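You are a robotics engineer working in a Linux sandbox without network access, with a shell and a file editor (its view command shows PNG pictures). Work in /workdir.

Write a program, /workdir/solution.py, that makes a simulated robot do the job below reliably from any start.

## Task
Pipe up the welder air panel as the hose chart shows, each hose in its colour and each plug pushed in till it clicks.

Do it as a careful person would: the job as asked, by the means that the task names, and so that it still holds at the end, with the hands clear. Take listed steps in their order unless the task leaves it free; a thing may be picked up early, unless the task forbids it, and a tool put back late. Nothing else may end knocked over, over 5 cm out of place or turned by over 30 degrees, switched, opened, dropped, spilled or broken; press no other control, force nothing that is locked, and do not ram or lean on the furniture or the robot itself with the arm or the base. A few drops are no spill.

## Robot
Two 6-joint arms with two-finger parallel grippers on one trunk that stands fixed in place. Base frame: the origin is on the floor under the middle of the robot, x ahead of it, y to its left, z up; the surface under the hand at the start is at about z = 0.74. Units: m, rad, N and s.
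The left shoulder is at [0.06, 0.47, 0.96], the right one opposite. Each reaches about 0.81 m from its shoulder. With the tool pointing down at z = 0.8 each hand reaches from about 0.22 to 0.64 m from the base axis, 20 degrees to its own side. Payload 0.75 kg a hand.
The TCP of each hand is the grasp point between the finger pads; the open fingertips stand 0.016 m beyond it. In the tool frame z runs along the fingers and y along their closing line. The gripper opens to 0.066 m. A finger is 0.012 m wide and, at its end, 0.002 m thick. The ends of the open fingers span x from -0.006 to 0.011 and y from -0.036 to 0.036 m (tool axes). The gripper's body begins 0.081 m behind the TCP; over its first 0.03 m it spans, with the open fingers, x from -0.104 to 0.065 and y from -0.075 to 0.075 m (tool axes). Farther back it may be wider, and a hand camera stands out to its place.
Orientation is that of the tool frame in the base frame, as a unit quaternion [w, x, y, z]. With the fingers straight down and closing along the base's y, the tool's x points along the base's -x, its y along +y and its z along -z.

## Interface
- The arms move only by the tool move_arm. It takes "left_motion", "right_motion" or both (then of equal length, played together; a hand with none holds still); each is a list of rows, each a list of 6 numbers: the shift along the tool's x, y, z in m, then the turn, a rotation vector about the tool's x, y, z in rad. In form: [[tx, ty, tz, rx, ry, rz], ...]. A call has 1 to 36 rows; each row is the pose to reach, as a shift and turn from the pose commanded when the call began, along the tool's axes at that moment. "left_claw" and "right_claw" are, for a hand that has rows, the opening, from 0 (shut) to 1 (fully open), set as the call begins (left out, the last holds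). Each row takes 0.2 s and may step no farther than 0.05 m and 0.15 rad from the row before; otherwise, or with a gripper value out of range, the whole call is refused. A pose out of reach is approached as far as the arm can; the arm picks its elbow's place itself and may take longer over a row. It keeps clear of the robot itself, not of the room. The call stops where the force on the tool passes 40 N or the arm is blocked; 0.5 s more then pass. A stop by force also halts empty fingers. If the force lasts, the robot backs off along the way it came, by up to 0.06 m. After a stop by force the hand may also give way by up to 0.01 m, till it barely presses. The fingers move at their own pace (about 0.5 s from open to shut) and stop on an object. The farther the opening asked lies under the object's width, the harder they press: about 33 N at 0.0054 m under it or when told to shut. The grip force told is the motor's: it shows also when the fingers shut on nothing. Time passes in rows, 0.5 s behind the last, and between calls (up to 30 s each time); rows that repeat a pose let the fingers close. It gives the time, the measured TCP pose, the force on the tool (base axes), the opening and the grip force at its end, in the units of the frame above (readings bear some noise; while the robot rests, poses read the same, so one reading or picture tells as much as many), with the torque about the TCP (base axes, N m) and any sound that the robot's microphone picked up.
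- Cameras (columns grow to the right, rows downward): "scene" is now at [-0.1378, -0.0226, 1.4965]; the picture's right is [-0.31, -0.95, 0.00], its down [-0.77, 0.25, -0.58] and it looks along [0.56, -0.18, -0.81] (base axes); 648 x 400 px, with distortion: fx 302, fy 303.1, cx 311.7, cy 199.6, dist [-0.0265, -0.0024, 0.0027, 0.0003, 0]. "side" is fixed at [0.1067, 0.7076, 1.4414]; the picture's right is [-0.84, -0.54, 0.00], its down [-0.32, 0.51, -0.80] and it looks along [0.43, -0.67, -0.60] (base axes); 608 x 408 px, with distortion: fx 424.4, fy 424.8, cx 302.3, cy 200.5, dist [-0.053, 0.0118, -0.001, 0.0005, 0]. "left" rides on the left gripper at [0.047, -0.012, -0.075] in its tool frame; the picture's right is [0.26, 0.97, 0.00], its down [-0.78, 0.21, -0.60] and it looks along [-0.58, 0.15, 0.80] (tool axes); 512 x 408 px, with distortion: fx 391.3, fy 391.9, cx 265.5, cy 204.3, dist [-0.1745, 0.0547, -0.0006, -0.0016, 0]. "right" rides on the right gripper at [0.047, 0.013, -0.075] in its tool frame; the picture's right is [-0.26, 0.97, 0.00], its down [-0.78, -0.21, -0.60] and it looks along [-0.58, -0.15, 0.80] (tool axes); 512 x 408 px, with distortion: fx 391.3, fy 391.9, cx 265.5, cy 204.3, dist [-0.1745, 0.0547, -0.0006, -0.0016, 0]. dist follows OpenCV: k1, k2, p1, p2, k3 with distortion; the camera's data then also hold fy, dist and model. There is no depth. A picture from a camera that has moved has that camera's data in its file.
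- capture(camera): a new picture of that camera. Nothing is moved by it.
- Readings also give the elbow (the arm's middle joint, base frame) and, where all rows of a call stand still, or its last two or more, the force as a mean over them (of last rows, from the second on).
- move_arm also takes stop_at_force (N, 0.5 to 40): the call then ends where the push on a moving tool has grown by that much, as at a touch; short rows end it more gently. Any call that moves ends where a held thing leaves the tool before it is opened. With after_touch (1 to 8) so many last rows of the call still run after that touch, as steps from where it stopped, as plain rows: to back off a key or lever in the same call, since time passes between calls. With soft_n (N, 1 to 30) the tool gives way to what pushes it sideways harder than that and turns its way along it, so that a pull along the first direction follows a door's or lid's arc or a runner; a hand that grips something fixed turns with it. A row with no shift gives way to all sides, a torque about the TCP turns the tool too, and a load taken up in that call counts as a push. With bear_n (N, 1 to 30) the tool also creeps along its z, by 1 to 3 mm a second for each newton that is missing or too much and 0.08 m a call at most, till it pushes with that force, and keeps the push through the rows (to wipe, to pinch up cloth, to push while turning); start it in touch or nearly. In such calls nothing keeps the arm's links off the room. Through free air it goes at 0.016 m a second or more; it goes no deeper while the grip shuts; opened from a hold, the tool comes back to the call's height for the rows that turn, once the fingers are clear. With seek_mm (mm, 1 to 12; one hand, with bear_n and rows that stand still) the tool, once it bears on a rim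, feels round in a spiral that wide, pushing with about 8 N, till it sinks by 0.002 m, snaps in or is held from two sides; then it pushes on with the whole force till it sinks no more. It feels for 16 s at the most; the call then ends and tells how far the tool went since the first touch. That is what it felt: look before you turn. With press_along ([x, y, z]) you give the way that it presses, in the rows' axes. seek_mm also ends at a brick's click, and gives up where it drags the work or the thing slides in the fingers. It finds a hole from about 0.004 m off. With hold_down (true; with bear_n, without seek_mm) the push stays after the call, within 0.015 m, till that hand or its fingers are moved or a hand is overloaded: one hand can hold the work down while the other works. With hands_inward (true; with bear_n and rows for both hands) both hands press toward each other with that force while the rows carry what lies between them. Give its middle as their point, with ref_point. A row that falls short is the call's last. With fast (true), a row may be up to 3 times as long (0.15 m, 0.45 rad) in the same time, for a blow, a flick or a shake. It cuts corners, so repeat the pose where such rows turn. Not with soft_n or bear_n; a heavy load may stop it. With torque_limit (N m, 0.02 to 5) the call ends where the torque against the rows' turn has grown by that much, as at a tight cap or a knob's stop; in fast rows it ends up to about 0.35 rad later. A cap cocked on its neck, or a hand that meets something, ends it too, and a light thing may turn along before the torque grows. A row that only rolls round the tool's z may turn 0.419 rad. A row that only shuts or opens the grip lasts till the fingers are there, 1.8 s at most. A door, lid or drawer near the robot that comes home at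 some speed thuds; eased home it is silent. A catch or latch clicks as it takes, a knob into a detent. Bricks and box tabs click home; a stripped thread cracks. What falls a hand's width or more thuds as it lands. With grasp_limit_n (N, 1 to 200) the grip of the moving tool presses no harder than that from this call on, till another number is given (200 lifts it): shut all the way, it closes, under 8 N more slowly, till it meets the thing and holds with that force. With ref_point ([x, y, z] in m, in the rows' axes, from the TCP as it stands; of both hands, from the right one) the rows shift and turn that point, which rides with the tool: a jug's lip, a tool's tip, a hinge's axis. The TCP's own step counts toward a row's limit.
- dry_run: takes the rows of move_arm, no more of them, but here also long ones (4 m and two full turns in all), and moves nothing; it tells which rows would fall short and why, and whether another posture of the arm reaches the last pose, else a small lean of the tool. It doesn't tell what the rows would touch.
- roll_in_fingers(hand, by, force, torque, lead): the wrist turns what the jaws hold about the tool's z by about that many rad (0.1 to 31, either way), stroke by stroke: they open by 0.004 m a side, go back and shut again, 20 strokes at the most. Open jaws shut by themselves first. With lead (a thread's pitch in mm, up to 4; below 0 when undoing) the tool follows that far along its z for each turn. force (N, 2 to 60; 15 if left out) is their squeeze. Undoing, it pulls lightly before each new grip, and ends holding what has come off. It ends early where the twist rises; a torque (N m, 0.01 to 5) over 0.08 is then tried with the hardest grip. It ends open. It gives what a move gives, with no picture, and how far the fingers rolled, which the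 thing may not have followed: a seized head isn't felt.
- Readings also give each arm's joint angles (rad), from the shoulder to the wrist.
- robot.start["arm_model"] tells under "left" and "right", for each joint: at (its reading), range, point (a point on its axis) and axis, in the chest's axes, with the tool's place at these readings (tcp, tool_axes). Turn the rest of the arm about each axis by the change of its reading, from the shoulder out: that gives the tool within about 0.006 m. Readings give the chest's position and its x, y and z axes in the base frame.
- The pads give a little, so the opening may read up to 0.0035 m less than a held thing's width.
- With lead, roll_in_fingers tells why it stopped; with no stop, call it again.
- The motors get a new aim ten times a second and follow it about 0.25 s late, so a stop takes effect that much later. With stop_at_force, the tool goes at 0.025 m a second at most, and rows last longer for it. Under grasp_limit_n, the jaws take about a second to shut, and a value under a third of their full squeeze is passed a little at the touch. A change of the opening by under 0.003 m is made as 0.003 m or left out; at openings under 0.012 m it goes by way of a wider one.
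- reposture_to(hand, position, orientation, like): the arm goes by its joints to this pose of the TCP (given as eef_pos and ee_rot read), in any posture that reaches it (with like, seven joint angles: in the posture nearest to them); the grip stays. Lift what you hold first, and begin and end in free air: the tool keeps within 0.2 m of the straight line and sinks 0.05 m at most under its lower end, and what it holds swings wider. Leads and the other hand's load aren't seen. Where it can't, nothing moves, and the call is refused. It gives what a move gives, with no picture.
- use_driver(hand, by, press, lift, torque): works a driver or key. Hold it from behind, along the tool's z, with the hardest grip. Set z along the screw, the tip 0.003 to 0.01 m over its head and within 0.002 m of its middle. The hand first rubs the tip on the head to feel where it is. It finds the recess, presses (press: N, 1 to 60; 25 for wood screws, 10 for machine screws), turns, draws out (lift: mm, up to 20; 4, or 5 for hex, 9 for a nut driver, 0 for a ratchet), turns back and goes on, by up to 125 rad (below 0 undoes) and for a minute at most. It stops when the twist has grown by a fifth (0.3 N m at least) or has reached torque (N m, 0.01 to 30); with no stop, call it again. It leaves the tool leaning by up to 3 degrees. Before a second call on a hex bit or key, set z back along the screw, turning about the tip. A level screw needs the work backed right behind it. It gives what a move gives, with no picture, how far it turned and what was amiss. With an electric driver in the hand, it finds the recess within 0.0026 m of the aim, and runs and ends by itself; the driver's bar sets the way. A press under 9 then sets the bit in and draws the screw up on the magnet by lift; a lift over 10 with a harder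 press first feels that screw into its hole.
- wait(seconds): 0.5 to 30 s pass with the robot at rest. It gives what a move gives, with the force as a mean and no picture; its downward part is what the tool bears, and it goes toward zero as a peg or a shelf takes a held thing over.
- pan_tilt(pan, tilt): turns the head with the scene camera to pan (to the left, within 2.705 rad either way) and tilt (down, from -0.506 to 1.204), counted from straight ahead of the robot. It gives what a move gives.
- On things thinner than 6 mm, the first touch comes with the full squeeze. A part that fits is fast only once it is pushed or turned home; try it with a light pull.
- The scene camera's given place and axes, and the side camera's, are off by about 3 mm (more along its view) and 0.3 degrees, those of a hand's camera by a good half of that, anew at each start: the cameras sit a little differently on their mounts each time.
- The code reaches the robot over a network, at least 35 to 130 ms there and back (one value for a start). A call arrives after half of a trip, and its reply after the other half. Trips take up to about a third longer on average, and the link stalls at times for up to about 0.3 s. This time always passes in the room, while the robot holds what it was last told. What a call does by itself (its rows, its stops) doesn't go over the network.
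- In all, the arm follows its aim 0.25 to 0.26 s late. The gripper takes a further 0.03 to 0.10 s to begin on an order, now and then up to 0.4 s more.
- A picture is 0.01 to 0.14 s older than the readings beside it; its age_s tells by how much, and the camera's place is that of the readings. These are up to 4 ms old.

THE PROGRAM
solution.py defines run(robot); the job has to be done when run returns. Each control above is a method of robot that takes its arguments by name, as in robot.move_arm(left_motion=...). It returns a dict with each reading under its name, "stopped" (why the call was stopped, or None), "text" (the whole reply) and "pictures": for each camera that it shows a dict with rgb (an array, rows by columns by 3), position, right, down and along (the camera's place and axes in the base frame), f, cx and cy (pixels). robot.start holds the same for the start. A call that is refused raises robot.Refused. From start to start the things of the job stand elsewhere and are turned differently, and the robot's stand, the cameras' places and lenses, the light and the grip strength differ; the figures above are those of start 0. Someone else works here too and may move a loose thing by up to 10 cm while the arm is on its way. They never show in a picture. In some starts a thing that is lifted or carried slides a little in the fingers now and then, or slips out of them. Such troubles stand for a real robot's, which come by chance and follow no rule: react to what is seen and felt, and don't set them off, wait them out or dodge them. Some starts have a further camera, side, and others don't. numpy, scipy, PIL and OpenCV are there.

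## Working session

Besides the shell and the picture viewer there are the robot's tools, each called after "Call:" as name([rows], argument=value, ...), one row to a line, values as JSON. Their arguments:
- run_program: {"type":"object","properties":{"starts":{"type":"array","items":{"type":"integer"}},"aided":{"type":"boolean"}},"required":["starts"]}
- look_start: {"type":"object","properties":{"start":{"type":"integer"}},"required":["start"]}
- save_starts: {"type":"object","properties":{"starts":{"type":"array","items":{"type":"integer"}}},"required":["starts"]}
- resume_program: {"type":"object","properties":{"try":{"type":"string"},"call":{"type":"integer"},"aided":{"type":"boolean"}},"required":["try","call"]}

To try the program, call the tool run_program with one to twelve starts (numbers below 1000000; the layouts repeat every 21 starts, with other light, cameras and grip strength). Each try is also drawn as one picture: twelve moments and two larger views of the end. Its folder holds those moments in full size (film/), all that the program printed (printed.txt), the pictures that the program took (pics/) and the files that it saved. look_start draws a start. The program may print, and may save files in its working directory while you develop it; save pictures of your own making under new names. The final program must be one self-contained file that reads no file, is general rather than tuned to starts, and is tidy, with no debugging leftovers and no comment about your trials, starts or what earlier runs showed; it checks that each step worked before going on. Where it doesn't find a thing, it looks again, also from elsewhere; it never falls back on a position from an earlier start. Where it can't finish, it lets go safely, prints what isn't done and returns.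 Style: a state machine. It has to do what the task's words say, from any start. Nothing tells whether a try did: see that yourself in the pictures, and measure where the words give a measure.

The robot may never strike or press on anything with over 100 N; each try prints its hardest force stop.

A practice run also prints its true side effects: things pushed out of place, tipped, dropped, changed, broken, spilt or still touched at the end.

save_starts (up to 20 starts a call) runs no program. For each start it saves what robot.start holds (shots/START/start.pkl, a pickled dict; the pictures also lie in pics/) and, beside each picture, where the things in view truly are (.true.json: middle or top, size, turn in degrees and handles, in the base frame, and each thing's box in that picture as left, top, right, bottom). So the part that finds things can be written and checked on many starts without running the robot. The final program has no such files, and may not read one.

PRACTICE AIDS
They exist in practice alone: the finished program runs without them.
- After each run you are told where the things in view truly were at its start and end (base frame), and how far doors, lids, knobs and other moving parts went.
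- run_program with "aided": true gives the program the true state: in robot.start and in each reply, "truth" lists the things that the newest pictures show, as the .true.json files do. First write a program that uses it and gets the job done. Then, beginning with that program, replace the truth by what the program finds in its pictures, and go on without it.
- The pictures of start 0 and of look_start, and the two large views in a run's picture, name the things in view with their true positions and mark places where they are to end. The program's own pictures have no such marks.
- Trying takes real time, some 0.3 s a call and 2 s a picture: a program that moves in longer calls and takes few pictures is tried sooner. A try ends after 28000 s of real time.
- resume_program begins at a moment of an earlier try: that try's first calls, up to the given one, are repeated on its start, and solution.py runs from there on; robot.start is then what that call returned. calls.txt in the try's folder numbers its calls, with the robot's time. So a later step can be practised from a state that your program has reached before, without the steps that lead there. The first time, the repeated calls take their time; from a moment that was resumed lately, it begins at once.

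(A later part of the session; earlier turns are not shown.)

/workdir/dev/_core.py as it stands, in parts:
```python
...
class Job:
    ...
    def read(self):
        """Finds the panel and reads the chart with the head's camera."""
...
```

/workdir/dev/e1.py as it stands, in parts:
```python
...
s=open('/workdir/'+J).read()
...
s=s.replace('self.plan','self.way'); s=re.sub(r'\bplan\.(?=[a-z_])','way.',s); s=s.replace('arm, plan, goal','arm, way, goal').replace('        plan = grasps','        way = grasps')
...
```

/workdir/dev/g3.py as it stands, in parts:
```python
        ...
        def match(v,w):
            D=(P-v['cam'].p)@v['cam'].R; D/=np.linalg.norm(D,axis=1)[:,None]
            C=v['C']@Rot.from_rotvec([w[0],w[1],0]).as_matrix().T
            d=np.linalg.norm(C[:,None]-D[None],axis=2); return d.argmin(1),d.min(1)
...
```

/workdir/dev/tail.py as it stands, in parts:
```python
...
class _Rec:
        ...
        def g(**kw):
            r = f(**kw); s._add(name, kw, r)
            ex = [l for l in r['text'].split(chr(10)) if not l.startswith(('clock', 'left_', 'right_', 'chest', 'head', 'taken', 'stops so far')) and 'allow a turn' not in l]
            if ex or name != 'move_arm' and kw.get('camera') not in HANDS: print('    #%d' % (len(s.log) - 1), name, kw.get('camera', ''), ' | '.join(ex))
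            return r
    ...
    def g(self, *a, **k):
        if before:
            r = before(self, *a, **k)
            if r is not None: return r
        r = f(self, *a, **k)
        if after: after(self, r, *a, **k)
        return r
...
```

```bash
cd /workdir/dev && cat tr.py x30.py tail.py; python tr.py 019_start80 | sed 's/\]o0/]/; s/ \[[0-9]* [a-z]* [-0-9.]* s[0-9.]*\]//g' | cut -c1-150
```

```text
import sys,re
# compact trace: tr.py RUN [from_t to_t] ; env V=1 for push details
import os
V=int(os.environ.get('V',0))
run=sys.argv[1]; lo,hi=(float(sys.argv[2]),float(sys.argv[3])) if len(sys.argv)>3 else (0,1e9)
t=0; out=['']; push=[]; last=''; heard=''
def flush():
    global push,heard
    if not push: return
    if V: out.append('   '+' '.join('%s(%s,%s)f%s/%d'%p for p in push)+heard)
    else:
        g=[p for p in push if p[3]=='-']; q=[p for p in push if p[3]!='-']
        if q: out[-1]+=' {%s,%s>%s f%s/%d%s}'%(*(g[-1][1:3] if g else '??'),q[-1][0],q[-1][3],max(p[4] for p in q),heard)
    push=[]; heard=''
for l in open('/workdir/runs/%s/trace.txt'%run):
    l=l.rstrip(); m=re.search(r' t=(\d+) #',l)
    if m: t=int(m.group(1))
    if not lo<=t<=hi: continue
    s=l.strip()
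    if s.startswith('push tip'):
        m=re.match(r'push tip \[(\S+) (\S+) (\S+)\] F \[(\S+) .* f (\S+)',s); push.append((m.group(1),m.group(2),m.group(3),m.group(5),-float(m.group(4)))); continue
    if 'move_arm' in s and push: heard+=(' '+s.split('heard:')[1].split('|')[0].strip()[:12] if 'heard' in s else '')+(' STOP' if 'stopped' in s else ''); continue
    if s.startswith(('RELEASE','ALIGN','RECOVER','RELAY','SET_DOWN')) or re.match(r'[a-z_]+, ',s): flush()
    if s.startswith('GRASP'): out.append(s[6:200].replace('tilt ','').replace('roll ','r').replace('skew ','k').replace('open ','o').replace('cost ','c'))
    elif s.startswith('NOTE'): out[-1]+=' ['+s[10:].replace('depth ','')+']'
    elif s.startswith(('RECALL','SET_DOWN','Traceback','File','INSPECT','Not done: no')) or 'Error' in s: out.append(' '+s[:140])
    elif re.match(r'[a-z_]+, ',s): out.append(' !t=%d #%s '%(t,last)+s[:120].replace('plug for port ','#'))
    elif s.startswith('grip gap') and 'force 0.' not in s: out[-1]+=' g'+s.split()[2]
    elif s.startswith('#') and 'look' in s:
        last=s.split()[0][1:]
        if 'held' in s and V: out.append('   '+s.replace('look rings ','')[:150])
    elif s.startswith('*') and V: out.append('   '+s[:130])
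    elif 'move_arm' in s: out[-1]+=' <'+s.replace('move_arm','')[:150]+'>'
res=[]
for l in out:
    l=re.sub(r' land (\[.*?\])/(\S+?)/\S+ s0.00 over (\d+)',r' >\1o\3',l); l=re.sub(r'<#(\d+)\s+stopped in row (\d+).*?(\d+ N|>|$)>?',r'<#\1 stop r\2>',l)
    l=re.sub(r'( \[\d+ \w+ none\])+',' [none]',l); l=re.sub(r': stopped in row.*','',l); l=re.sub(r', \w+ #\d+:',':',l); l=l.replace(' r0.00','').replace(' k0.0','').replace(' o27','').replace(' b1','').replace(' snap','!')
    l=re.sub(r' ?\(the readings[^>]*>?','',l); l=l[:24] if 'INSPECT' in l else l
    key=re.sub(r'[\d.]+','',l)
    if res and key==res[-1][0] and not re.match(r'\w',l): res[-1][2]+=1
    else: res.append([key,l[:200],1])
print('\n'.join(l+(' x%d'%n if n>1 else '') for _,l,n in res))
def _force(j):
    if j.end.partner.seated and not j.end.tried and not j.end.restarts and not j.end.partner.restarts:
        print('FORCED'); return State.RECALL
_wrap(Job, 'plan', before=_force)
def _stop(j):
    if sum(e.seated for e in j.ends) >= 4 or _REC.clock > 480: return State.FINISH
_wrap(Job, 'choose', before=_stop)
_ns = Planner.next_step
def _next(p):
    cost, step = p.order(tuple(range(len(p.hoses))))
    return step if step.end.snags < 2 else _ns(p)
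Planner.next_step = _next
def _shot(a, r, goals, **k):
    if _REC.job.end is not None and a.held is not None and goals[-1][2, 3] > 0.93: _REC.capture(camera='side' if 'side' in _REC.start['pictures'] else 'scene')
_wrap(Arm, 'travel', _shot)


# ---- development recorder ----
import pickle as _pk, time as _tm, traceback as _tb
_inner_run = run
_LIMIT = LIMIT_PLACEHOLDER
_REC = None
def _n(v, k=1000, d=1): return '[' + ' '.join('%.*f' % (d, k * x) for x in np.ravel(v)) + ']'
def _show(p): return '%s %s yaw %.0f pitch %.0f s %.2f' % (p.colour, _n(p.seam), np.degrees(np.arctan2(p.axis[1], p.axis[0])), np.degrees(np.arcsin(p.axis[2])), p.score)
class _Rec:
    def __init__(s, robot):
        s._r = robot; s.start = robot.start; s.Refused = robot.Refused; s.log = []; s.clock = 0; s.views = {}; s.truth = []; s.job = None; s.f = None
        s._add('start', {}, robot.start)
    def _add(s, name, kw, r):
        d = {k: v for k, v in r.items() if k != 'pictures'}
        d['pictures'] = {c: {k: (v if k != 'rgb' else cv2.imencode('.png', v)[1].tobytes()) for k, v in p.items()} for c, p in r.get('pictures', {}).items()}
        s.log.append((name, kw, d)); s.clock = r.get('clock', s.clock)
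        if name == 'capture': s.truth = [t for t in r.get('truth', []) if 'plug' in t['name']]
    def __getattr__(s, name):
        f = getattr(s._r, name)
        def g(**kw):
            r = f(**kw); s._add(name, kw, r)
            ex = [l for l in r['text'].split(chr(10)) if not l.startswith(('clock', 'left_', 'right_', 'chest', 'head', 'taken', 'stops so far')) and 'allow a turn' not in l]
            if ex or name != 'move_arm' and kw.get('camera') not in HANDS: print('    #%d' % (len(s.log) - 1), name, kw.get('camera', ''), ' | '.join(ex))
            return r
        return g
def _true(p):
    T = [t for t in _REC.truth if np.linalg.norm(np.array(t['centre']) - p.seam) < 0.02]
    if not T: return ''
    t = min(T, key=lambda t: np.linalg.norm(np.array(t['centre']) - p.seam)); a = heading(np.radians(t['yaw'] + 90), np.radians(90 - t['tilt']))
    return ' TRUE d%s yaw %.0f pitch %.0f' % (_n(p.seam - np.array(t['centre']) + 0.001 * a), (t['yaw'] + 270) % 360 - 180, 90 - t['tilt'])
def _wrap(cls, name, after=None, before=None):
    f = getattr(cls, name)
    def g(self, *a, **k):
        if before:
            r = before(self, *a, **k)
            if r is not None: return r
        r = f(self, *a, **k)
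        if after: after(self, r, *a, **k)
        return r
    setattr(cls, name, g)
def _state(name):
    def b(j):
        _REC.job = j
        if name == 'choose' and (_LIMIT < 16 and sum(e.seated for e in j.ends) >= _LIMIT or _REC.clock > 85 * _LIMIT + 60): return State.FINISH
        p = j.way
        print('%s %s t=%.0f #%d' % (name.upper(), '%s%d' % (j.end.colour, j.end.port) if name != 'choose' and j.end else '', _REC.clock, len(_REC.log) - 1), ('%s b%d tilt %.2f roll %.2f skew %.1f open %.0f cost %.1f at %s%s' % (p.arm.hand[0], p.branch, p.tilt, p.roll, p.skew, p.opening * 1000, p.cost, _loc(j.end.plug), (' leash %.0f' % (p.leash * 1000) if p.leash else '') + (' RECALLED' if j.end.recalled else '') + ('' if j.step is None else ' land %s over %d' % (_loc(j.step.landing), j.step.port is not None and (j.step.landing.seam - j.step.goal.seam)[1] * (j.end.partner.port - j.end.port) > 0)))) if name == 'grasp' else 'roll %.2f' % j.roll if name == 'align' else '')
    _wrap(Job, name, before=b)
def _loc(p): return '%s/%.0f/%.0f s%.2f' % (_n(_REC.job.panel.local(p.seam) + [0, 0, PORT_HEIGHT], d=0), np.degrees(np.arctan2(p.axis[1], p.axis[0])), np.degrees(np.arcsin(p.axis[2])), p.score)
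for _s in State:
    if _s is not State.DONE: _state(_s.name.lower())
def _moved(a, r, goals, **k):
    g = goals[-1]
    print('    move', a.hand[0], _n(g[:3, 3], d=0), 'err', _n((a.tool - g)[:3, 3]), 'F', _n(a.force, 1, 0), 'gap %.1f' % (a.gap * 1000), 'q', _n(a.joints, 1, 2))
_wrap(Arm, 'move', _moved)
def _gave(a, r, force, point): _REC.f = np.linalg.norm(force)
_wrap(Arm, 'give', _gave)
def _slid(a, r, goal, lead, pulse=False):
    if a.held is None: return print('    feel err', _n((a.tool - goal)[:3, 3]), 'z %.1f' % (1000 * a.tool[2, 3]), 'F', _n(a.force, 1, 0))
    print('    push tip', _n(_REC.job.tip_error()), 'F', _n(a.force, 1), 'gap %.1f' % (a.gap * 1000), 'f %s' % ('%.0f' % _REC.f if _REC.f is not None else '-')); _REC.f = None
_wrap(Arm, 'slide', _slid)
def _looked(a, v, hidden=()):
    j = _REC.job; i = len(_REC.log) - 1
    _REC.views[i] = dict(frame=v.frame, tool=v.tool, gap=a.gap, hand=a.hand, panel=a.calibration.state[:4].copy(), state=a.calibration.state.copy(), held=a.held and (a.held.colour, a.held.seam, a.held.axis, a.held.score), seated=[(e.colour, e.port) for e in j.ends if e.seated], end=j.end and (j.end.colour, j.end.port))
    print('  #%d look rings %s' % (i, [int(r) for r in v.rings]), '' if a.held is None else 'held %s pitch %.1f yaw %.1f s %.2f tip %s%s' % (_n(a.held.at(GRIP_STATION) - GRIP), np.degrees(np.arctan2(a.held.axis[2], -a.held.axis[0]) - j.way.tilt), np.degrees(a.held.axis[1]), a.held.score, _n(j.tip_error()), _true(a.held.moved(v.tool))))
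_wrap(Arm, 'look', _looked)
def _noted(j, r, view, colours=None):
    for e in j.ends:
        if e.__dict__.pop('_new', 0): print('      %s%d' % ('*' if e is j.end else ' ', e.port), e.colour, _loc(e.plug), 'SEATED' if e.seated else '', _true(e.plug))
_wrap(Job, 'note', _noted)
_wrap(End, 'see', lambda e, r, p: setattr(e, '_new', 1))
_wrap(Job, 'set_down', lambda j, r: print('    laid', _loc(j.end.plug)))
_wrap(Arm, 'grip', lambda a, r, o: print('    grip gap %.1f' % (a.gap * 1000), 'force', _REC.log[-1][2].get(a.hand + '_gripper_force')))
_fip = find_in_port
def find_in_port(view, colour, panel, port):
    p = _fip(view, colour, panel, port)
    print('      NOTE port %d %s' % (port, colour), 'none' if p is None else 'depth %.1f s%.2f' % (1000 * (panel.depth(p, port) - SEATED_DEPTH), p.score))
    return p
EXTRA_PLACEHOLDER
def run(robot):
    import sys
    global _REC
    _REC = rec = _Rec(robot); t = _tm.time(); out = sys.stdout; sys.stdout = open('trace.txt', 'w'); np.set_printoptions(suppress=True, linewidth=200); err = ''
    try:
        _inner_run(rec)
        rec.capture(camera='scene')
    except Exception:
        print(_tb.format_exc()); err = _tb.format_exc()[-300:]
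    finally:
        _pk.dump(rec.log, open('log.pkl', 'wb')); _pk.dump(rec.views, open('views.pkl', 'wb')); sys.stdout.close(); sys.stdout = out
        print('NOT' if not all(e.seated for e in rec.job.ends) else 'ALL', 'seated', sum(e.seated for e in rec.job.ends), 'setbacks', sum(e.setbacks for e in rec.job.ends), 'clock %.0f real %.0f' % (rec.clock, _tm.time() - t), err)

yellow9 t=52 #22 r 0.55 r-0.06 c1.1 at [-116 -215 8]/-1/0 s0.97 >[-71 -193 8] g14.8 {0.3,0.3>17.3 f41/18!}
 RECALL yellow11 t=84 #52
yellow9 t=94 #56 r 0.55 c0.0 at [-13 -63 51]/0/-2 s0.87 RECALLED >[-140 -128 8] g14.8 {?,?>-1.5 f30/-6 pop}
blue13 t=130 #78 r 0.55 r0.06 c1.6 at [-87 -344 7]/30/1 s0.98 >[-48 -356 8] g14.8 {1.0,0.1>16.1 f24/14!}
 RECALL blue14 t=160 #105
blue13 t=168 #109 r 0.55 r-0.24 c1.2 at [-11 -255 49]/0/-0 s0.86 RECALLED >[-140 -408 8] g14.8 {?,?>6.6 f30/-13 pop}
blue13 t=203 #131 r 0.55 r0.12 k0.2 o32 c3.7 at [-131 -431 6]/0/1 s0.99 >[-71 -385 8] g15.2 {-0.9,-0.4>16.2 f32/14!}
blue14 t=243 #162 r 0.65 r0.06 c3.6 at [-46 -385 7]/-32/-0 s0.96 g14.8 {-0.4,0.5>15.8 f24/12!}
red12 t=279 #191 r 0.55 c0.7 at [-72 -104 7]/-25/0 s0.98 >[-55 -103 8]o1 g14.8 {0.3,0.5>15.0 f32/12!}
 RECALL red15 t=308 #218
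red12 t=318 #222 r 0.45 c1.0 at [-12 -213 49]/1/-1 s0.81 RECALLED >[-140 -488 8] g14.8 {?,?>5.9 f22/-10 pop} <#237   heard: thud, thud>
 !t=342 #257 find: the plug was not found
black5 t=393 #261 r 0.65 c2.0 at [-151 -22 8]/-19/0 s0.76 >[-63 -3 8] g14.8 {-0.4,0.1>14.8 f41/16 STOP}
black5 t=443 #297 l 0.55 r-0.24 c1.8 at [-14 117 49]/1/0 s0.74 g14.8 {?,?>17.6 f37/2!}
 RECALL black6 t=460 #311
black5 t=472 #315 l 0.65 r-0.24 c1.2 at [-11 117 49]/-1/-0 s0.72 RECALLED >[-140 312 8] g14.8 {?,?>-19.5 f30/-6 pop}
```

```bash
cd /workdir/dev && for s in 78 79 81 82 83; do echo == $s; python tr.py 019_start$s | sed 's/\]o0/]/; s/ \[[0-9]* [a-z]* [-0-9.]* s[0-9.]*\]//g' | cut -c1-150; done; ls ../runs/019_start80 ../runs/019_start80/pics | head -50
```

```text
== 78

green10 t=52 #23 r 0.55 c0.0 at [-78 13 7]/20/1 s0.96 >[-63 3 8] g14.6 {0.6,0.4>17.4 f32/14!}
 RECALL green8 t=82 #51
green10 t=94 #55 r 0.55 c0.0 at [-11 -117 49]/-0/-0 s0.85 RECALLED >[-140 -32 8] g14.8 {?,?>-1.6 f22/-5 pop}
yellow7 t=136 #78 l 0.65 c0.5 at [-107 126 8]/9/1 s0.97 >[-55 131 8] g14.6 {-0.8,-0.6>14.7 f41/16}
yellow7 t=174 #110 l 0.65 r-0.24 c0.8 at [-15 21 51]/1/-1 s0.87 g14.8 <#118   heard:!> {?,?>14.8 f27/1}
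 RECALL yellow4 t=188 #123
yellow7 t=199 #127 l 0.65 r-0.24 c0.8 at [-13 21 50]/0/-0 s0.85 RECALLED >[-140 448 8] g14.8 {?,?>-2.4 f30/-7 pop}
black6 t=250 #151 r 0.75 r-0.12 c7.4 at [-101 -55 7]/22/1 s0.69 >[-55 -47 8]o1 g14.8 {-1.6,-3.4>15.7 f41/14}
black6 t=299 #185 l 0.65 c0.2 at [-16 62 50]/2/-0 s0.66 g14.3 <#193   heard:!> {?,?>14.8 f27/-1}
 RECALL black5 t=313 #198
black6 t=323 #202 l 0.65 c0.2 at [-13 63 50]/1/0 s0.62 RECALLED >[-140 152 8] g14.6 {?,?>-22.4 f30/-4 pop}
yellow9 t=365 #227 r b-1 0.85 c4.3 at [-86 -221 8]/29/-0 s0.89 >[-71 -193 8] g14.6 {-1.1,-0.9>15.5 f32/13!}
 RECALL yellow11 t=401 #256
yellow9 t=410 #260 r 0.55 c0.2 at [-13 -63 51]/-0/-1 s0.87 RECALLED >[-140 -72 8] g14.6 {?,?>-34.1 f38/-5 pop}
blue13 t=449 #285 r b-1 0.85 c3.5 at [-71 -367 8]/10/-0 s0.84 >[-55 -365 8] g14.6 {-0.1,0.3>16.0 f32/16!}
== 79

black5 t=45 #21 l 0.55 c0.0 at [-96 -29 6]/-7/1 s0.87 >[-72 -12 8] g14.8 {-0.5,-0.1>17.2 f24/12!}
 RECALL black6 t=71 #48
black5 t=83 #52 l 0.55 c0.0 at [-11 117 49]/-1/0 s0.79 RECALLED >[-142 288 8] g14.8 {?,?>-4.5 f22/-4 pop}
yellow9 t=129 #75 r 0.65 c0.2 at [-129 -230 8]/1/1 s0.97 >[-71 -193 8] g14.4 {1.0,0.3>16.9 f41/17! STOP}
 RECALL yellow11 t=160 #106
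yellow9 t=172 #110 r 0.65 c0.2 at [-13 -63 50]/-1/-1 s0.84 RECALLED >[-140 -72 8] g14.4 {?,?>7.6 f30/-28 pop}
blue13 t=209 #132 r 0.55 r-0.06 c0.5 at [-100 -357 8]/-18/1 s0.97 >[-56 -365 8] g14.8 {-0.7,0.0>17.5 f32/14!}
 RECALL blue14 t=237 #160
blue13 t=246 #164 r 0.55 r-0.24 c0.5 at [-11 -255 50]/-1/-1 s0.89 RECALLED >[-140 -368 8] g14.4 {?,?>-9.7 f30/-3 pop}
blue13 t=284 #188 r b-1 0.65 c2.7 at [-130 -391 7]/5/0 s0.92 >[-55 -365 8] g14.8 {-0.3,-0.3>17.0 f41/14!}
blue14 t=323 #220 r 0.55 c0.4 at [-118 -410 7]/-61/-0 s0.89 g14.4 {-0.0,-0.0>1.3 f6/18} {-0.9,0.3>16.5 f32/13!}
red12 t=371 #263 r 0.65 c0.3 at [-83 -174 7]/6/1 s0.98 >[-32 -133 8]o1 g14.8 {1.1,-0.2>16.5 f32/12!}
 RECALL red15 t=398 #291
red12 t=407 #295 r 0.55 c0.0 at [-11 -213 49]/-1/-1 s0.85 RECALLED >[-140 -472 8] g14.8 {?,?>-4.1 f22/-3 pop}
yellow11 t=444 #316 r 0.55 c0.0 at [-120 -115 8]/5/0 s0.98 >[-40 -81 8] g14.8 {-0.2,0.2>17.1 f24/13!}
yellow9 t=475 #345 r 0.45 c1.6 at [-108 -37 7]/58/1 s1.01 g14.8 {-0.0,0.5>17.0 f41/15}
== 81

yellow7 t=50 #21 l 0.55 c0.1 at [-125 114 7]/-1/0 s0.98 >[-48 121 8] g14.3 {0.3,-0.4>17.4 f32/18!}
 RECALL yellow4 t=81 #50
yellow7 t=91 #54 l 0.55 c0.0 at [-13 21 50]/-0/-0 s0.90 RECALLED >[-140 448 8] g14.3 {?,?>-18.0 f30/-3 pop}
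blue13 t=130 #77 r 0.55 c0.1 at [-116 -349 7]/-27/0 s0.98 >[-48 -355 8] g14.6 {0.6,0.2>16.3 f32/13!}
 RECALL blue14 t=161 #107
blue13 t=168 #111 r 0.55 c0.2 at [-11 -255 49]/1/-0 s0.87 RECALLED >[-140 -488 8] g14.6 {?,?>-6.0 f30/-3 pop}
blue13 t=218 #137 r b-1 0.75 r-0.06 c3.6 at [-136 -508 7]/3/1 s0.89 >[-71 -385 8] g14.6 {1.0,-0.6>14.1 f41/14}
blue13 t=260 #170 r 0.55 c0.1 at [-13 -255 50]/1/-1 s0.83 g14.6 {?,?>17.7 f37/8!}
 RECALL blue14 t=280 #186
blue13 t=289 #190 r 0.55 c0.1 at [-11 -255 50]/1/-1 s0.90 RECALLED >[-140 -392 8] g14.9 {?,?>-7.2 f30/-3 pop}
blue13 t=322 #210 r 0.55 r-0.12 c1.8 at [-134 -364 8]/3/1 s0.96 >[-55 -365 8] g14.9 {-0.2,0.6>17.0 f32/14!}
blue14 t=357 #240 r 0.55 c2.4 at [-27 -308 8]/-2/0 s0.96 g14.9 {1.4,0.6>15.9 f32/16!}
red12 t=398 #272 r 0.55 c0.0 at [-87 -148 7]/-21/0 s0.97 >[-40 -123 8]o1 g14.6 {1.0,0.0>17.0 f41/16!}
 RECALL red15 t=430 #302
red12 t=441 #306 r 0.55 c0.0 at [-11 -214 49]/1/-1 s0.85 RECALLED >[-140 -488 8] g14.6 {?,?>-10.9 f30/-5 pop} <#327   heard: thud, thud, thud>
 !t=480 #328 plan: there is no room for the fingers
== 82

red2 t=54 #25 l b-1 0.85 c3.8 at [-85 320 8]/-22/-0 s0.88 >[-40 345 8] g14.4 {-0.0,-0.6>15.2 f32/17!}
 RECALL red1 t=86 #54
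red2 t=94 #58 l 0.55 r0.24 c1.0 at [-13 256 49]/-1/1 s0.83 RECALLED >[-140 488 8] g14.6 {?,?>5.9 f22/-15 pop}
green10 t=132 #79 l 0.75 c5.9 at [-56 78 8]/18/1 s0.94 >[-71 13 8] g14.8 {-2.0,-2.3>1.9 f6/16}
 !t=155 #94 align: the hand did not arrive
 SET_DOWN green10 t=157 #103
green10 t=176 #113 l 0.75 c5.7 at [-55 80 7]/19/1 s0.97 >[-71 13 8] g14.6 {-1.3,-0.2>13.8 f41/15}
green10 t=224 #147 r 0.65 c0.2 at [-15 -116 49]/-2/0 s0.85 g14.8 <#155   heard:! | stopped in row 3 (right hand): the force on the tool passed its lim
 RECALL green8 t=238 #161
green10 t=251 #165 r 0.55 c0.2 at [-12 -117 49]/-2/1 s0.87 RECALLED >[-140 -312 8] g14.6 {?,?>2.7 f22/-4 pop}
blue0 t=291 #187 l 0.55 r0.06 c2.6 at [-154 266 8]/6/0 s0.96 >[-48 251 8] g14.6 {0.3,-0.9>16.9 f41/16! STOP}
 RECALL blue3 t=325 #219
blue0 t=333 #223 l 0.55 r-0.48 c3.2 at [-11 351 49]/-1/-2 s0.89 RECALLED >[-140 72 8] g14.6 {?,?>6.5 f30/-15 pop}
red2 t=373 #245 l 0.55 r-0.12 c2.2 at [-134 478 6]/-15/0 s0.98 >[-71 385 8] g14.8 {0.3,-0.5>16.5 f41/15!}
red1 t=412 #276 l 0.55 c1.1 at [-128 406 6]/62/1 s1.01 g14.8 {-0.8,-0.1>16.8 f41/13!}
blue3 t=453 #308 l 0.55 r-0.06 c0.7 at [-141 91 8]/29/1 s1.00 >[-55 103 8]o1 g14.8 {-0.5,-0.9>15.1 f32/13!}
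== 83

black6 t=59 #23 r 0.65 c1.8 at [-138 -34 7]/12/1 s0.74 >[-48 -37 8]o1 g14.6 {0.1,0.4>14.4 f41/15} [none]
black6 t=111 #58 l 0.65 r-0.24 c1.0 at [-17 62 50]/2/0 s0.64 g14.6 {?,?>16.1 f37/1!}
 RECALL black5 t=128 #72
black6 t=139 #76 l 0.65 r-0.24 c1.0 at [-13 63 50]/1/-0 s0.64 RECALLED >[-140 432 8] g14.6 {?,?>-29.0 f30/-6 pop}
yellow9 t=182 #99 r 0.65 c0.2 at [-116 -226 8]/-11/-2 s0.94 >[-71 -193 8] g15.0 {0.5,0.2>15.9 f32/14!}
 RECALL yellow11 t=216 #129
yellow9 t=226 #133 r 0.55 c0.0 at [-13 -63 51]/0/-0 s0.86 RECALLED >[-140 -32 8] g14.6 {?,?>7.2 f22/-15 pop}
blue13 t=264 #154 r 0.55 r0.06 c0.8 at [-115 -346 6]/36/2 s0.97 >[-48 -356 8] g15.0 {1.2,-0.2>16.5 f32/15!}
 RECALL blue14 t=297 #183
blue13 t=304 #187 r 0.55 r-0.24 c0.7 at [-12 -255 50]/0/0 s0.86 RECALLED >[-140 -448 8] g14.6 {?,?>-4.0 f30/-3 pop}
blue13 t=341 #209 r 0.55 r0.12 o21 c5.6 at [-128 -458 7]/6/1 s0.95 >[-71 -385 8] g14.6 {-0.4,0.1>16.0 f24/14!}
blue14 t=380 #238 r 0.65 r-0.06 k0.2 o32 c4.4 at [-25 -370 7]/-22/0 s0.92 g15.0 {-0.2,-0.1>16.2 f41/12!}
red12 t=421 #270 r 0.35 r-0.06 c2.5 at [-107 -78 7]/31/2 s1.01 >[-63 -93 8]o1 g14.6 {0.3,1.1>16.4 f32/13!}
 RECALL red15 t=452 #298
red12 t=463 #302 r 0.55 r-0.24 c0.5 at [-11 -213 49]/1/0 s0.85 RECALLED >[-140 -448 8] g14.6 {?,?>7.9 f22/-13 pop}
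../runs/019_start80:
calls.txt
film
film.png
log.pkl
pics
printed.txt
solution.py
trace.txt
views.pkl

../runs/019_start80/pics:
000_left.json
000_left.png
000_right.json
000_right.png
000_scene.json
000_scene.png
000_side.json
000_side.png
005_scene.json
005_scene.png
007_right.json
007_right.png
010_right.json
010_right.png
012_right.json
012_right.png
016_left.json
016_left.png
019_left.json
019_left.png
022_left.json
022_left.png
026_right.json
026_right.png
029_right.json
029_right.png
042_right.json
042_right.png
046_right.json
046_right.png
064_right.json
064_right.png
067_right.json
067_right.png
070_right.json
070_right.png
085_side.json
085_side.png
```

View /workdir/runs/019_start80/film.png

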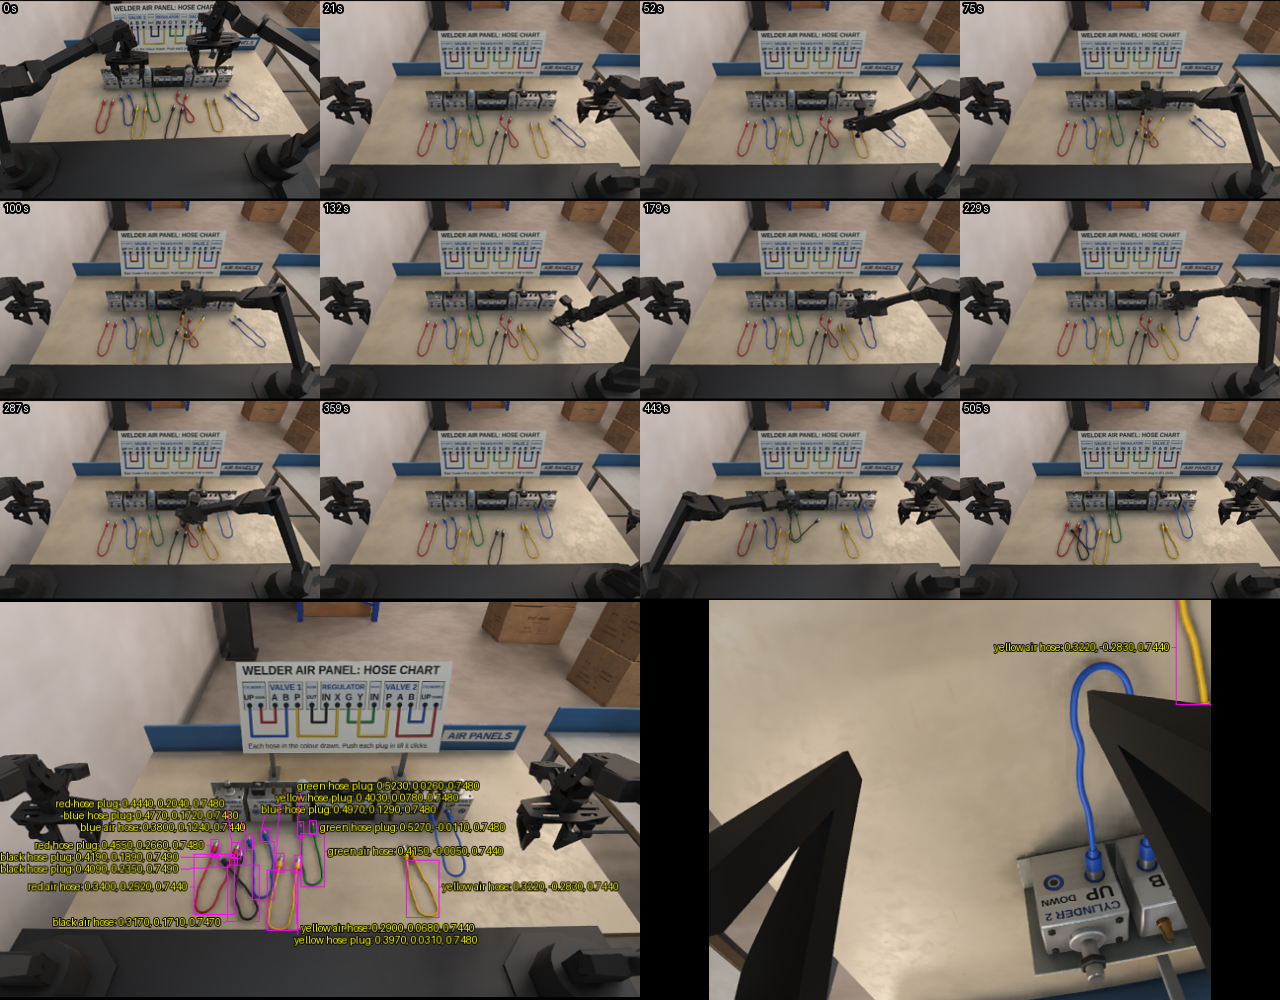

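```bash
cd /workdir/dev && grep -n -A32 'UNPLUG red12' ../runs/019_start80/trace.txt | cut -c1-170; grep -n -A42 'UNPLUG red12' ../runs/019_start81/trace.txt | cut -c1-170; ls ../runs/019_start80/pics | grep side; ls ../runs/019_start81/pics | grep -E 'side|scene'
```

```text
411:UNPLUG red12 t=324 #228 
412-    move r [533 -314 801] err [1.2 -0.1 -0.0] F [15 4 -7] gap 14.8 q [0.35 0.52 1.82 -0.30 0.44 0.71]
413-    push tip [13.6 0.5 -0.8] F [26.6 4.4 -7.6] gap 14.8 f 14
414-    #231 move_arm  heard: pop
415-    push tip [5.9 0.6 -2.0] F [10.6 -0.3 1.0] gap 15.2 f 22
416-    move r [474 -314 800] err [2.3 2.2 1.6] F [9 3 -3] gap 14.8 q [0.41 0.39 2.05 -0.45 0.36 0.92]
417-RELAY red12 t=328 #232 
418-    move r [478 -536 1110] err [-0.7 -2.4 -2.3] F [-8 3 -7] gap 14.8 q [-0.33 -0.04 1.54 0.38 1.31 -0.26]
419-    #234 capture side 
420-    move r [408 -616 764] err [1.2 -2.7 0.9] F [2 -2 4] gap 14.8 q [-0.64 0.42 2.23 1.20 0.47 -1.57]
421-    grip gap 24.1 force 0.1
422-    #237 move_arm  heard: thud, thud
423-    move r [379 -631 880] err [-0.4 -0.9 -1.0] F [-2 1 -6] gap 24.1 q [-0.73 0.06 2.24 0.74 0.74 -1.12]
424-FIND red12 t=342 #237 
425-    move r [304 -594 911] err [3.1 -0.6 0.4] F [8 -4 0] gap 65.9 q [-0.49 -0.14 2.26 0.07 1.05 -0.45]
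426-  #239 look rings [] 
427-    move r [274 -582 911] err [2.3 -1.3 0.7] F [8 -2 -1] gap 65.9 q [-0.51 -0.25 2.36 0.07 1.05 -0.95]
428-  #241 look rings [12, 15] 
429-    move r [293 -611 911] err [0.2 -1.0 -1.0] F [-5 4 -0] gap 65.9 q [-0.57 -0.15 2.26 0.07 1.05 -0.02]
430-  #243 look rings [] 
431-    move r [256 -594 911] err [2.7 -1.6 -0.2] F [7 -3 0] gap 65.9 q [-0.59 -0.28 2.39 0.07 1.05 -0.54]
432-  #245 look rings [] 
433-    move r [255 -492 911] err [2.0 -0.9 1.1] F [8 -1 -1] gap 65.9 q [-0.14 -0.41 2.50 0.07 1.07 -0.59]
434-  #247 look rings [10, 11, 12, 15] 
435-       9 yellow [-118 -183 8]/10/2 s0.84  
436-       11 yellow [-121 -159 8]/60/-1 s0.55  
437-    move r [275 -701 911] err [-0.0 1.2 -0.9] F [-6 7 -2] gap 65.9 q [-0.84 -0.02 2.12 0.07 1.07 -0.30]
438-  #249 look rings [] 
439-    move r [324 -434 911] err [-2.1 -1.3 -1.7] F [-7 -2 -0] gap 65.9 q [0.11 -0.18 2.30 0.07 1.04 0.15]
440-  #251 look rings [15] 
441-    move r [324 -792 911] err [-2.0 1.0 -1.2] F [-6 8 -1] gap 65.9 q [-0.91 0.27 1.72 0.07 1.18 -1.36]
442-  #253 look rings [] 
443-    move r [275 -281 911] err [-1.3 -1.8 -2.0] F [-6 -5 -2] gap 65.9 q [0.69 -0.11 2.23 0.07 1.05 1.24]
572:UNPLUG red12 t=447 #312 
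573-    move r [522 -162 800] err [1.4 -0.2 0.1] F [14 8 -6] gap 14.6 q [0.70 0.68 1.54 -0.63 0.57 1.14]
574-    push tip [15.7 -1.7 -0.3] F [31.1 12.2 -9.7] gap 14.6 f 14
575-    push tip [10.9 -1.3 -0.4] F [19.6 2.7 -2.9] gap 14.3 f 22
576-    #316 move_arm  heard: pop
577-    push tip [-10.9 16.2 -6.4] F [5.1 3.3 -1.7] gap 14.6 f 30
578-    move r [462 -146 795] err [0.1 1.0 -0.5] F [8 8 -5] gap 14.6 q [0.80 0.61 1.70 -0.67 0.55 1.29]
579-RELAY red12 t=452 #317 
580-    move r [465 -378 1109] err [0.5 0.5 -4.0] F [9 5 4] gap 14.6 q [0.39 -0.10 1.64 -0.38 1.18 0.38]
581-    #319 capture side 
582-    move r [396 -458 763] err [1.0 0.2 1.8] F [2 1 4] gap 14.6 q [0.19 0.34 2.53 -2.31 0.36 2.39]
583-    grip gap 24.5 force 0.0
584-    move r [359 -445 880] err [-0.1 1.8 -1.1] F [1 -1 -7] gap 24.5 q [0.29 -0.20 2.60 -0.92 0.39 1.02]
585-FIND red12 t=468 #322 
586-    move r [295 -442 911] err [-0.3 -0.6 -0.0] F [-6 0 -2] gap 66.0 q [0.11 -0.28 2.38 0.01 1.02 0.09]
587-  #324 look rings [] 
588-      *12 red [-230 -524 8]/-87/1 s0.92  
589-CHOOSE  t=470 #324 
590-FIND black5 t=470 #324 
591-    move r [286 14 912] err [-1.1 -0.1 -0.6] F [-4 -10 -1] gap 66.0 q [1.11 0.59 1.21 0.08 1.21 1.05]
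592-  #326 look rings [6, 7, 8, 9, 10, 11, 12] 
593-       8 green [-63 3 8]/18/2 s0.98  
594-       10 green [-49 -43 8]/18/2 s0.98  
595-      *5 black [-147 -26 8]/7/1 s0.91  
596-       6 black [-142 -74 8]/7/1 s0.90  
597-CHOOSE  t=475 #326 
598-PLAN black5 t=475 #326 
599-PEER black5 t=475 #326 
600-    #327 move_arm  heard: thud, thud, thud
601-    move r [267 -1 910] err [0.1 0.5 0.4] F [-6 -12 -2] gap 66.0 q [1.15 0.61 1.17 0.01 1.36 0.63]
602-  #328 look rings [3, 4, 5, 6, 7, 8, 9, 10] 
603-       9 yellow [-184 -205 9]/46/5 s0.82  
604-       8 green [-63 3 8]/18/2 s1.00  
605-       10 green [-49 -43 8]/18/1 s0.98  
606-      *5 black [-147 -26 8]/7/0 s0.91  
607-       6 black [-142 -74 8]/7/1 s0.92  
608-PLAN black5 t=480 #328 
609-plan, black plug for port 6: there is no room for the fingers
610-RECOVER black5 t=480 #328 
611-FINISH black5 t=480 #328 
612-Not done: the red plug for port 2 is not plugged in.
613-Not done: the red plug for port 3 is not plugged in.
614-Not done: the red plug for port 13 is not plugged in.
000_side.json
000_side.png
085_side.json
085_side.png
146_side.json
146_side.png
268_side.json
268_side.png
369_side.json
369_side.png
000_scene.json
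000_scene.png
000_side.json
000_side.png
005_scene.json
005_scene.png
083_side.json
083_side.png
149_side.json
149_side.png
237_side.json
237_side.png
360_side.json
360_side.png
372_scene.json
372_scene.png
```

```bash
cd /workdir/dev && cat > r1.py <<'E'
import sys,re,glob
for run in sorted(glob.glob('/workdir/runs/%s_start*'%sys.argv[1])):
    L=open(run+'/trace.txt').read().split('\n'); g=None
    for i,l in enumerate(L):
        if l.startswith('GRASP'): g=l
        if l.startswith('RELAY'):
            col=re.match(r'RELAY ([a-z]+)',l).group(1)
            seen=[]; k=0
            for m in L[i+1:i+40]:
                if m.startswith('CHOOSE'): break
                if re.match(r'\s+\*?\d+ %s \['%col,m): seen.append(re.sub(r'/-?\d+ s.*','',m.strip().replace(col+' ','')))
                if 'thud' in m: seen.append('THUD')
            lm=re.search(r'leash (\d+)',g)
            print(run[-2:],l.split()[1],l.split()[3],g.split()[4],'L'+(lm.group(1) if lm else '0'),re.search(r'at (\[.*?\])',g).group(1),'>',re.search(r'land (\[.*?\])',g).group(1),'|',' '.join(seen[:4]))
E
python r1.py 019; grep -n 'HOSE_LENGTH\|^TABLE_Z\|BENCH' ../src/*.py | head
```

```text
78 green10 #65 r L0 [-11 -117 49] > [-140 -32 8] | *10 [-129 -1 8]/-20 8 [-137 -17 8]/-5
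78 yellow7 #138 l L0 [-13 21 50] > [-140 448 8] | 4 [-130 468 8]/-7 *7 [-124 513 8]/-9
78 black6 #213 l L0 [-13 63 50] > [-140 152 8] | *6 [-98 112 8]/-3 5 [-121 228 8]/19
78 yellow9 #272 r L0 [-13 -63 51] > [-140 -72 8] | *9 [-132 -49 8]/5 11 [-129 -142 8]/-17
79 black5 #62 l L0 [-11 117 49] > [-142 288 8] | *5 [-132 316 7]/10 6 [-118 235 8]/-6
79 yellow9 #121 r L0 [-13 -63 50] > [-140 -72 8] | *9 [-133 -54 8]/-6
79 blue13 #175 r L0 [-11 -255 50] > [-140 -368 8] | *13 [-126 -417 8]/15 14 [-133 -392 8]/5
79 red12 #305 r L0 [-11 -213 49] > [-140 -472 8] | 15 [-139 -456 8]/-4 *12 [-130 -427 8]/-14
80 yellow9 #67 r L0 [-13 -63 51] > [-140 -128 8] | *9 [-124 -170 8]/14 11 [-131 -147 8]/4
80 blue13 #120 r L0 [-11 -255 49] > [-140 -408 8] | *13 [-125 -466 8]/8 14 [-132 -432 8]/1
80 red12 #232 r L0 [-12 -213 49] > [-140 -488 8] | THUD
80 black5 #326 l L0 [-11 117 49] > [-140 312 8] | *5 [-131 289 7]/2 6 [-141 334 8]/40
81 yellow7 #65 l L0 [-13 21 50] > [-140 448 8] | *7 [-123 493 8]/-12 4 [-130 470 8]/-1
81 blue13 #122 r L0 [-11 -255 49] > [-140 -488 8] | *13 [-129 -535 8]/14 14 [-137 -509 8]/4
81 blue13 #201 r L0 [-11 -255 50] > [-140 -392 8] | 14 [-123 -411 8]/4 *13 [-134 -364 8]/3
81 red12 #317 r L0 [-11 -214 49] > [-140 -488 8] | *12 [-230 -524 8]/-87
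82 red2 #68 l L0 [-13 256 49] > [-140 488 8] | 1 [-135 477 7]/-15 *2 [-125 509 8]/-21
82 green10 #175 r L0 [-12 -117 49] > [-140 -312 8] | *10 [-136 -287 8]/7 8 [-161 -366 8]/-49
82 blue0 #234 l L0 [-11 351 49] > [-140 72 8] | *0 [-137 52 8]/-4 3 [-142 91 8]/29
83 black6 #87 l L0 [-13 63 50] > [-140 432 8] | 5 [-131 441 7]/18 *6 [-133 409 7]/-10
83 yellow9 #143 r L0 [-13 -63 51] > [-140 -32 8] | *9 [-133 -3 8]/19
83 blue13 #198 r L0 [-12 -255 50] > [-140 -448 8] | *13 [-123 -480 8]/16 14 [-128 -459 8]/7
83 red12 #312 r L0 [-11 -213 49] > [-140 -448 8] | *12 [-137 -475 7]/-7
84 yellow9 #65 r L0 [-14 -63 51] > [-140 8 8] | 7 [-187 162 7]/35 *9 [-136 35 8]/15
84 blue13 #119 r L0 [-11 -255 50] > [-140 -408 8] | *13 [-128 -499 8]/-5 14 [-134 -428 8]/4
84 blue13 #172 r L0 [-12 -255 49] > [-140 -368 8] | 14 [-138 -388 8]/4 *13 [-131 -437 8]/5
84 blue13 #232 r L0 [-12 -255 49] > [-140 -368 8] | *13 [-130 -440 8]/5 14 [-138 -389 8]/5
85 red15 #63 r L0 [-13 -351 50] > [-140 -488 8] | *15 [-137 -513 8]/-2
85 green10 #114 r L0 [-11 -117 50] > [-140 -128 8] | *10 [-139 -151 8]/3
85 blue0 #168 l L0 [-12 352 50] > [-140 488 8] | *0 [-132 516 8]/20
85 yellow7 #227 l L0 [-14 21 50] > [-140 312 8] | 4 [-158 385 8]/35 *7 [-130 288 8]/7
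85 black5 #278 l L0 [-12 117 49] > [-140 192 8] | *5 [-139 170 7]/2 6 [-186 244 7]/63
86 red2 #64 l L0 [-11 255 49] > [-140 488 8] | 1 [-135 504 7]/-1 *2 [-127 524 7]/-13
86 blue0 #119 l L0 [-11 351 49] > [-140 448 8] | *0 [-139 498 8]/28 3 [-137 467 7]/-1
86 red12 #146 r L79 [-141 -175 7] > [-140 -488 8] | *12 [-136 -529 8]/-4 15 [-130 -509 8]/-16
86 yellow4 #168 l L97 [-135 185 8] > [-140 288 8] | *4 [-140 325 8]/6 7 [-136 301 8]/15
86 black6 #189 r L97 [-148 -70 7] > [-140 152 8] | 5 [-139 174 7]/-2 *6 [-141 124 7]/-2
86 green10 #245 r L0 [-11 -117 49] > [-140 48 8] | 8 [-135 67 8]/-1 *10 [-129 83 8]/-14
87 red2 #67 l L0 [-12 255 49] > [-140 488 8] | 1 [-133 510 8]/-0 *2 [-127 533 7]/-11
87 green8 #126 r L0 [-13 -21 51] > [-141 -169 8] | 10 [-111 -129 8]/-6 *8 [-133 -195 8]/-13
87 blue0 #181 l L0 [-11 351 50] > [-140 448 8] | 3 [-125 441 7]/10 *0 [-136 476 7]/3
87 yellow7 #254 l L0 [-15 22 51] > [-140 288 8] | *7 [-120 324 8]/8 4 [-120 301 8]/-21
87 black5 #326 l L0 [-11 118 49] > [-140 192 8] | *5 [-123 133 7]/10 6 [-133 177 7]/9
88 yellow9 #71 l L0 [-13 -64 50] > [-140 48 8] | 4 [-149 168 8]/2 7 [-158 119 8]/-10 *9 [-118 62 8]/31
88 blue13 #127 r L0 [-12 -255 49] > [-140 -368 8] | *13 [-129 -411 8]/13 14 [-135 -389 8]/1
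88 red12 #238 r L0 [-12 -213 49] > [-140 -152 8] | *12 [-139 -129 7]/1 15 [-144 -160 8]/-34
88 red2 #293 l L0 [-11 256 49] > [-141 488 8] | 1 [-142 485 7]/-12 *2 [-133 517 8]/-18
89 red2 #64 l L0 [-11 255 49] > [-140 488 8] | 1 [-139 507 7]/-2 *2 [-132 527 7]/-18
89 blue0 #117 l L0 [-11 351 49] > [-140 472 8] | *0 [-127 428 8]/14 3 [-136 451 7]/3
89 yellow7 #239 l L0 [-14 21 51] > [-140 166 8] | 4 [-163 145 8]/6 *7 [-131 194 8]/7
../src/a_base.py:26:TABLE_Z = 0.74
../src/a_base.py:38:HOSE_LENGTH, HOSE_RADIUS, HOSE_STEP = 0.4, 3 * MM, 6 * MM
../src/d_plan.py:318:    curve = min(curves, key=lambda points: abs(np.linalg.norm(np.diff(points, axis=0), axis=1).sum() - HOSE_LENGTH))
```

```bash
cd /workdir/dev && python - <<'E'
from PIL import Image
import glob
fs=['../runs/019_start80/pics/%s_side.png'%n for n in ('085','146','268','369')]+['../runs/019_start81/pics/%s_side.png'%n for n in ('083','149','237','360')]
ims=[Image.open(f) for f in fs]
w,h=ims[0].size
o=Image.new('RGB',(w*3,h*3))
for i,m in enumerate(ims): o.paste(m.resize((w,h)),((i%3)*w,(i//3)*h))
o.save('../pics/a.png'); print(o.size)
E
```

```text
(1824, 1224)
```

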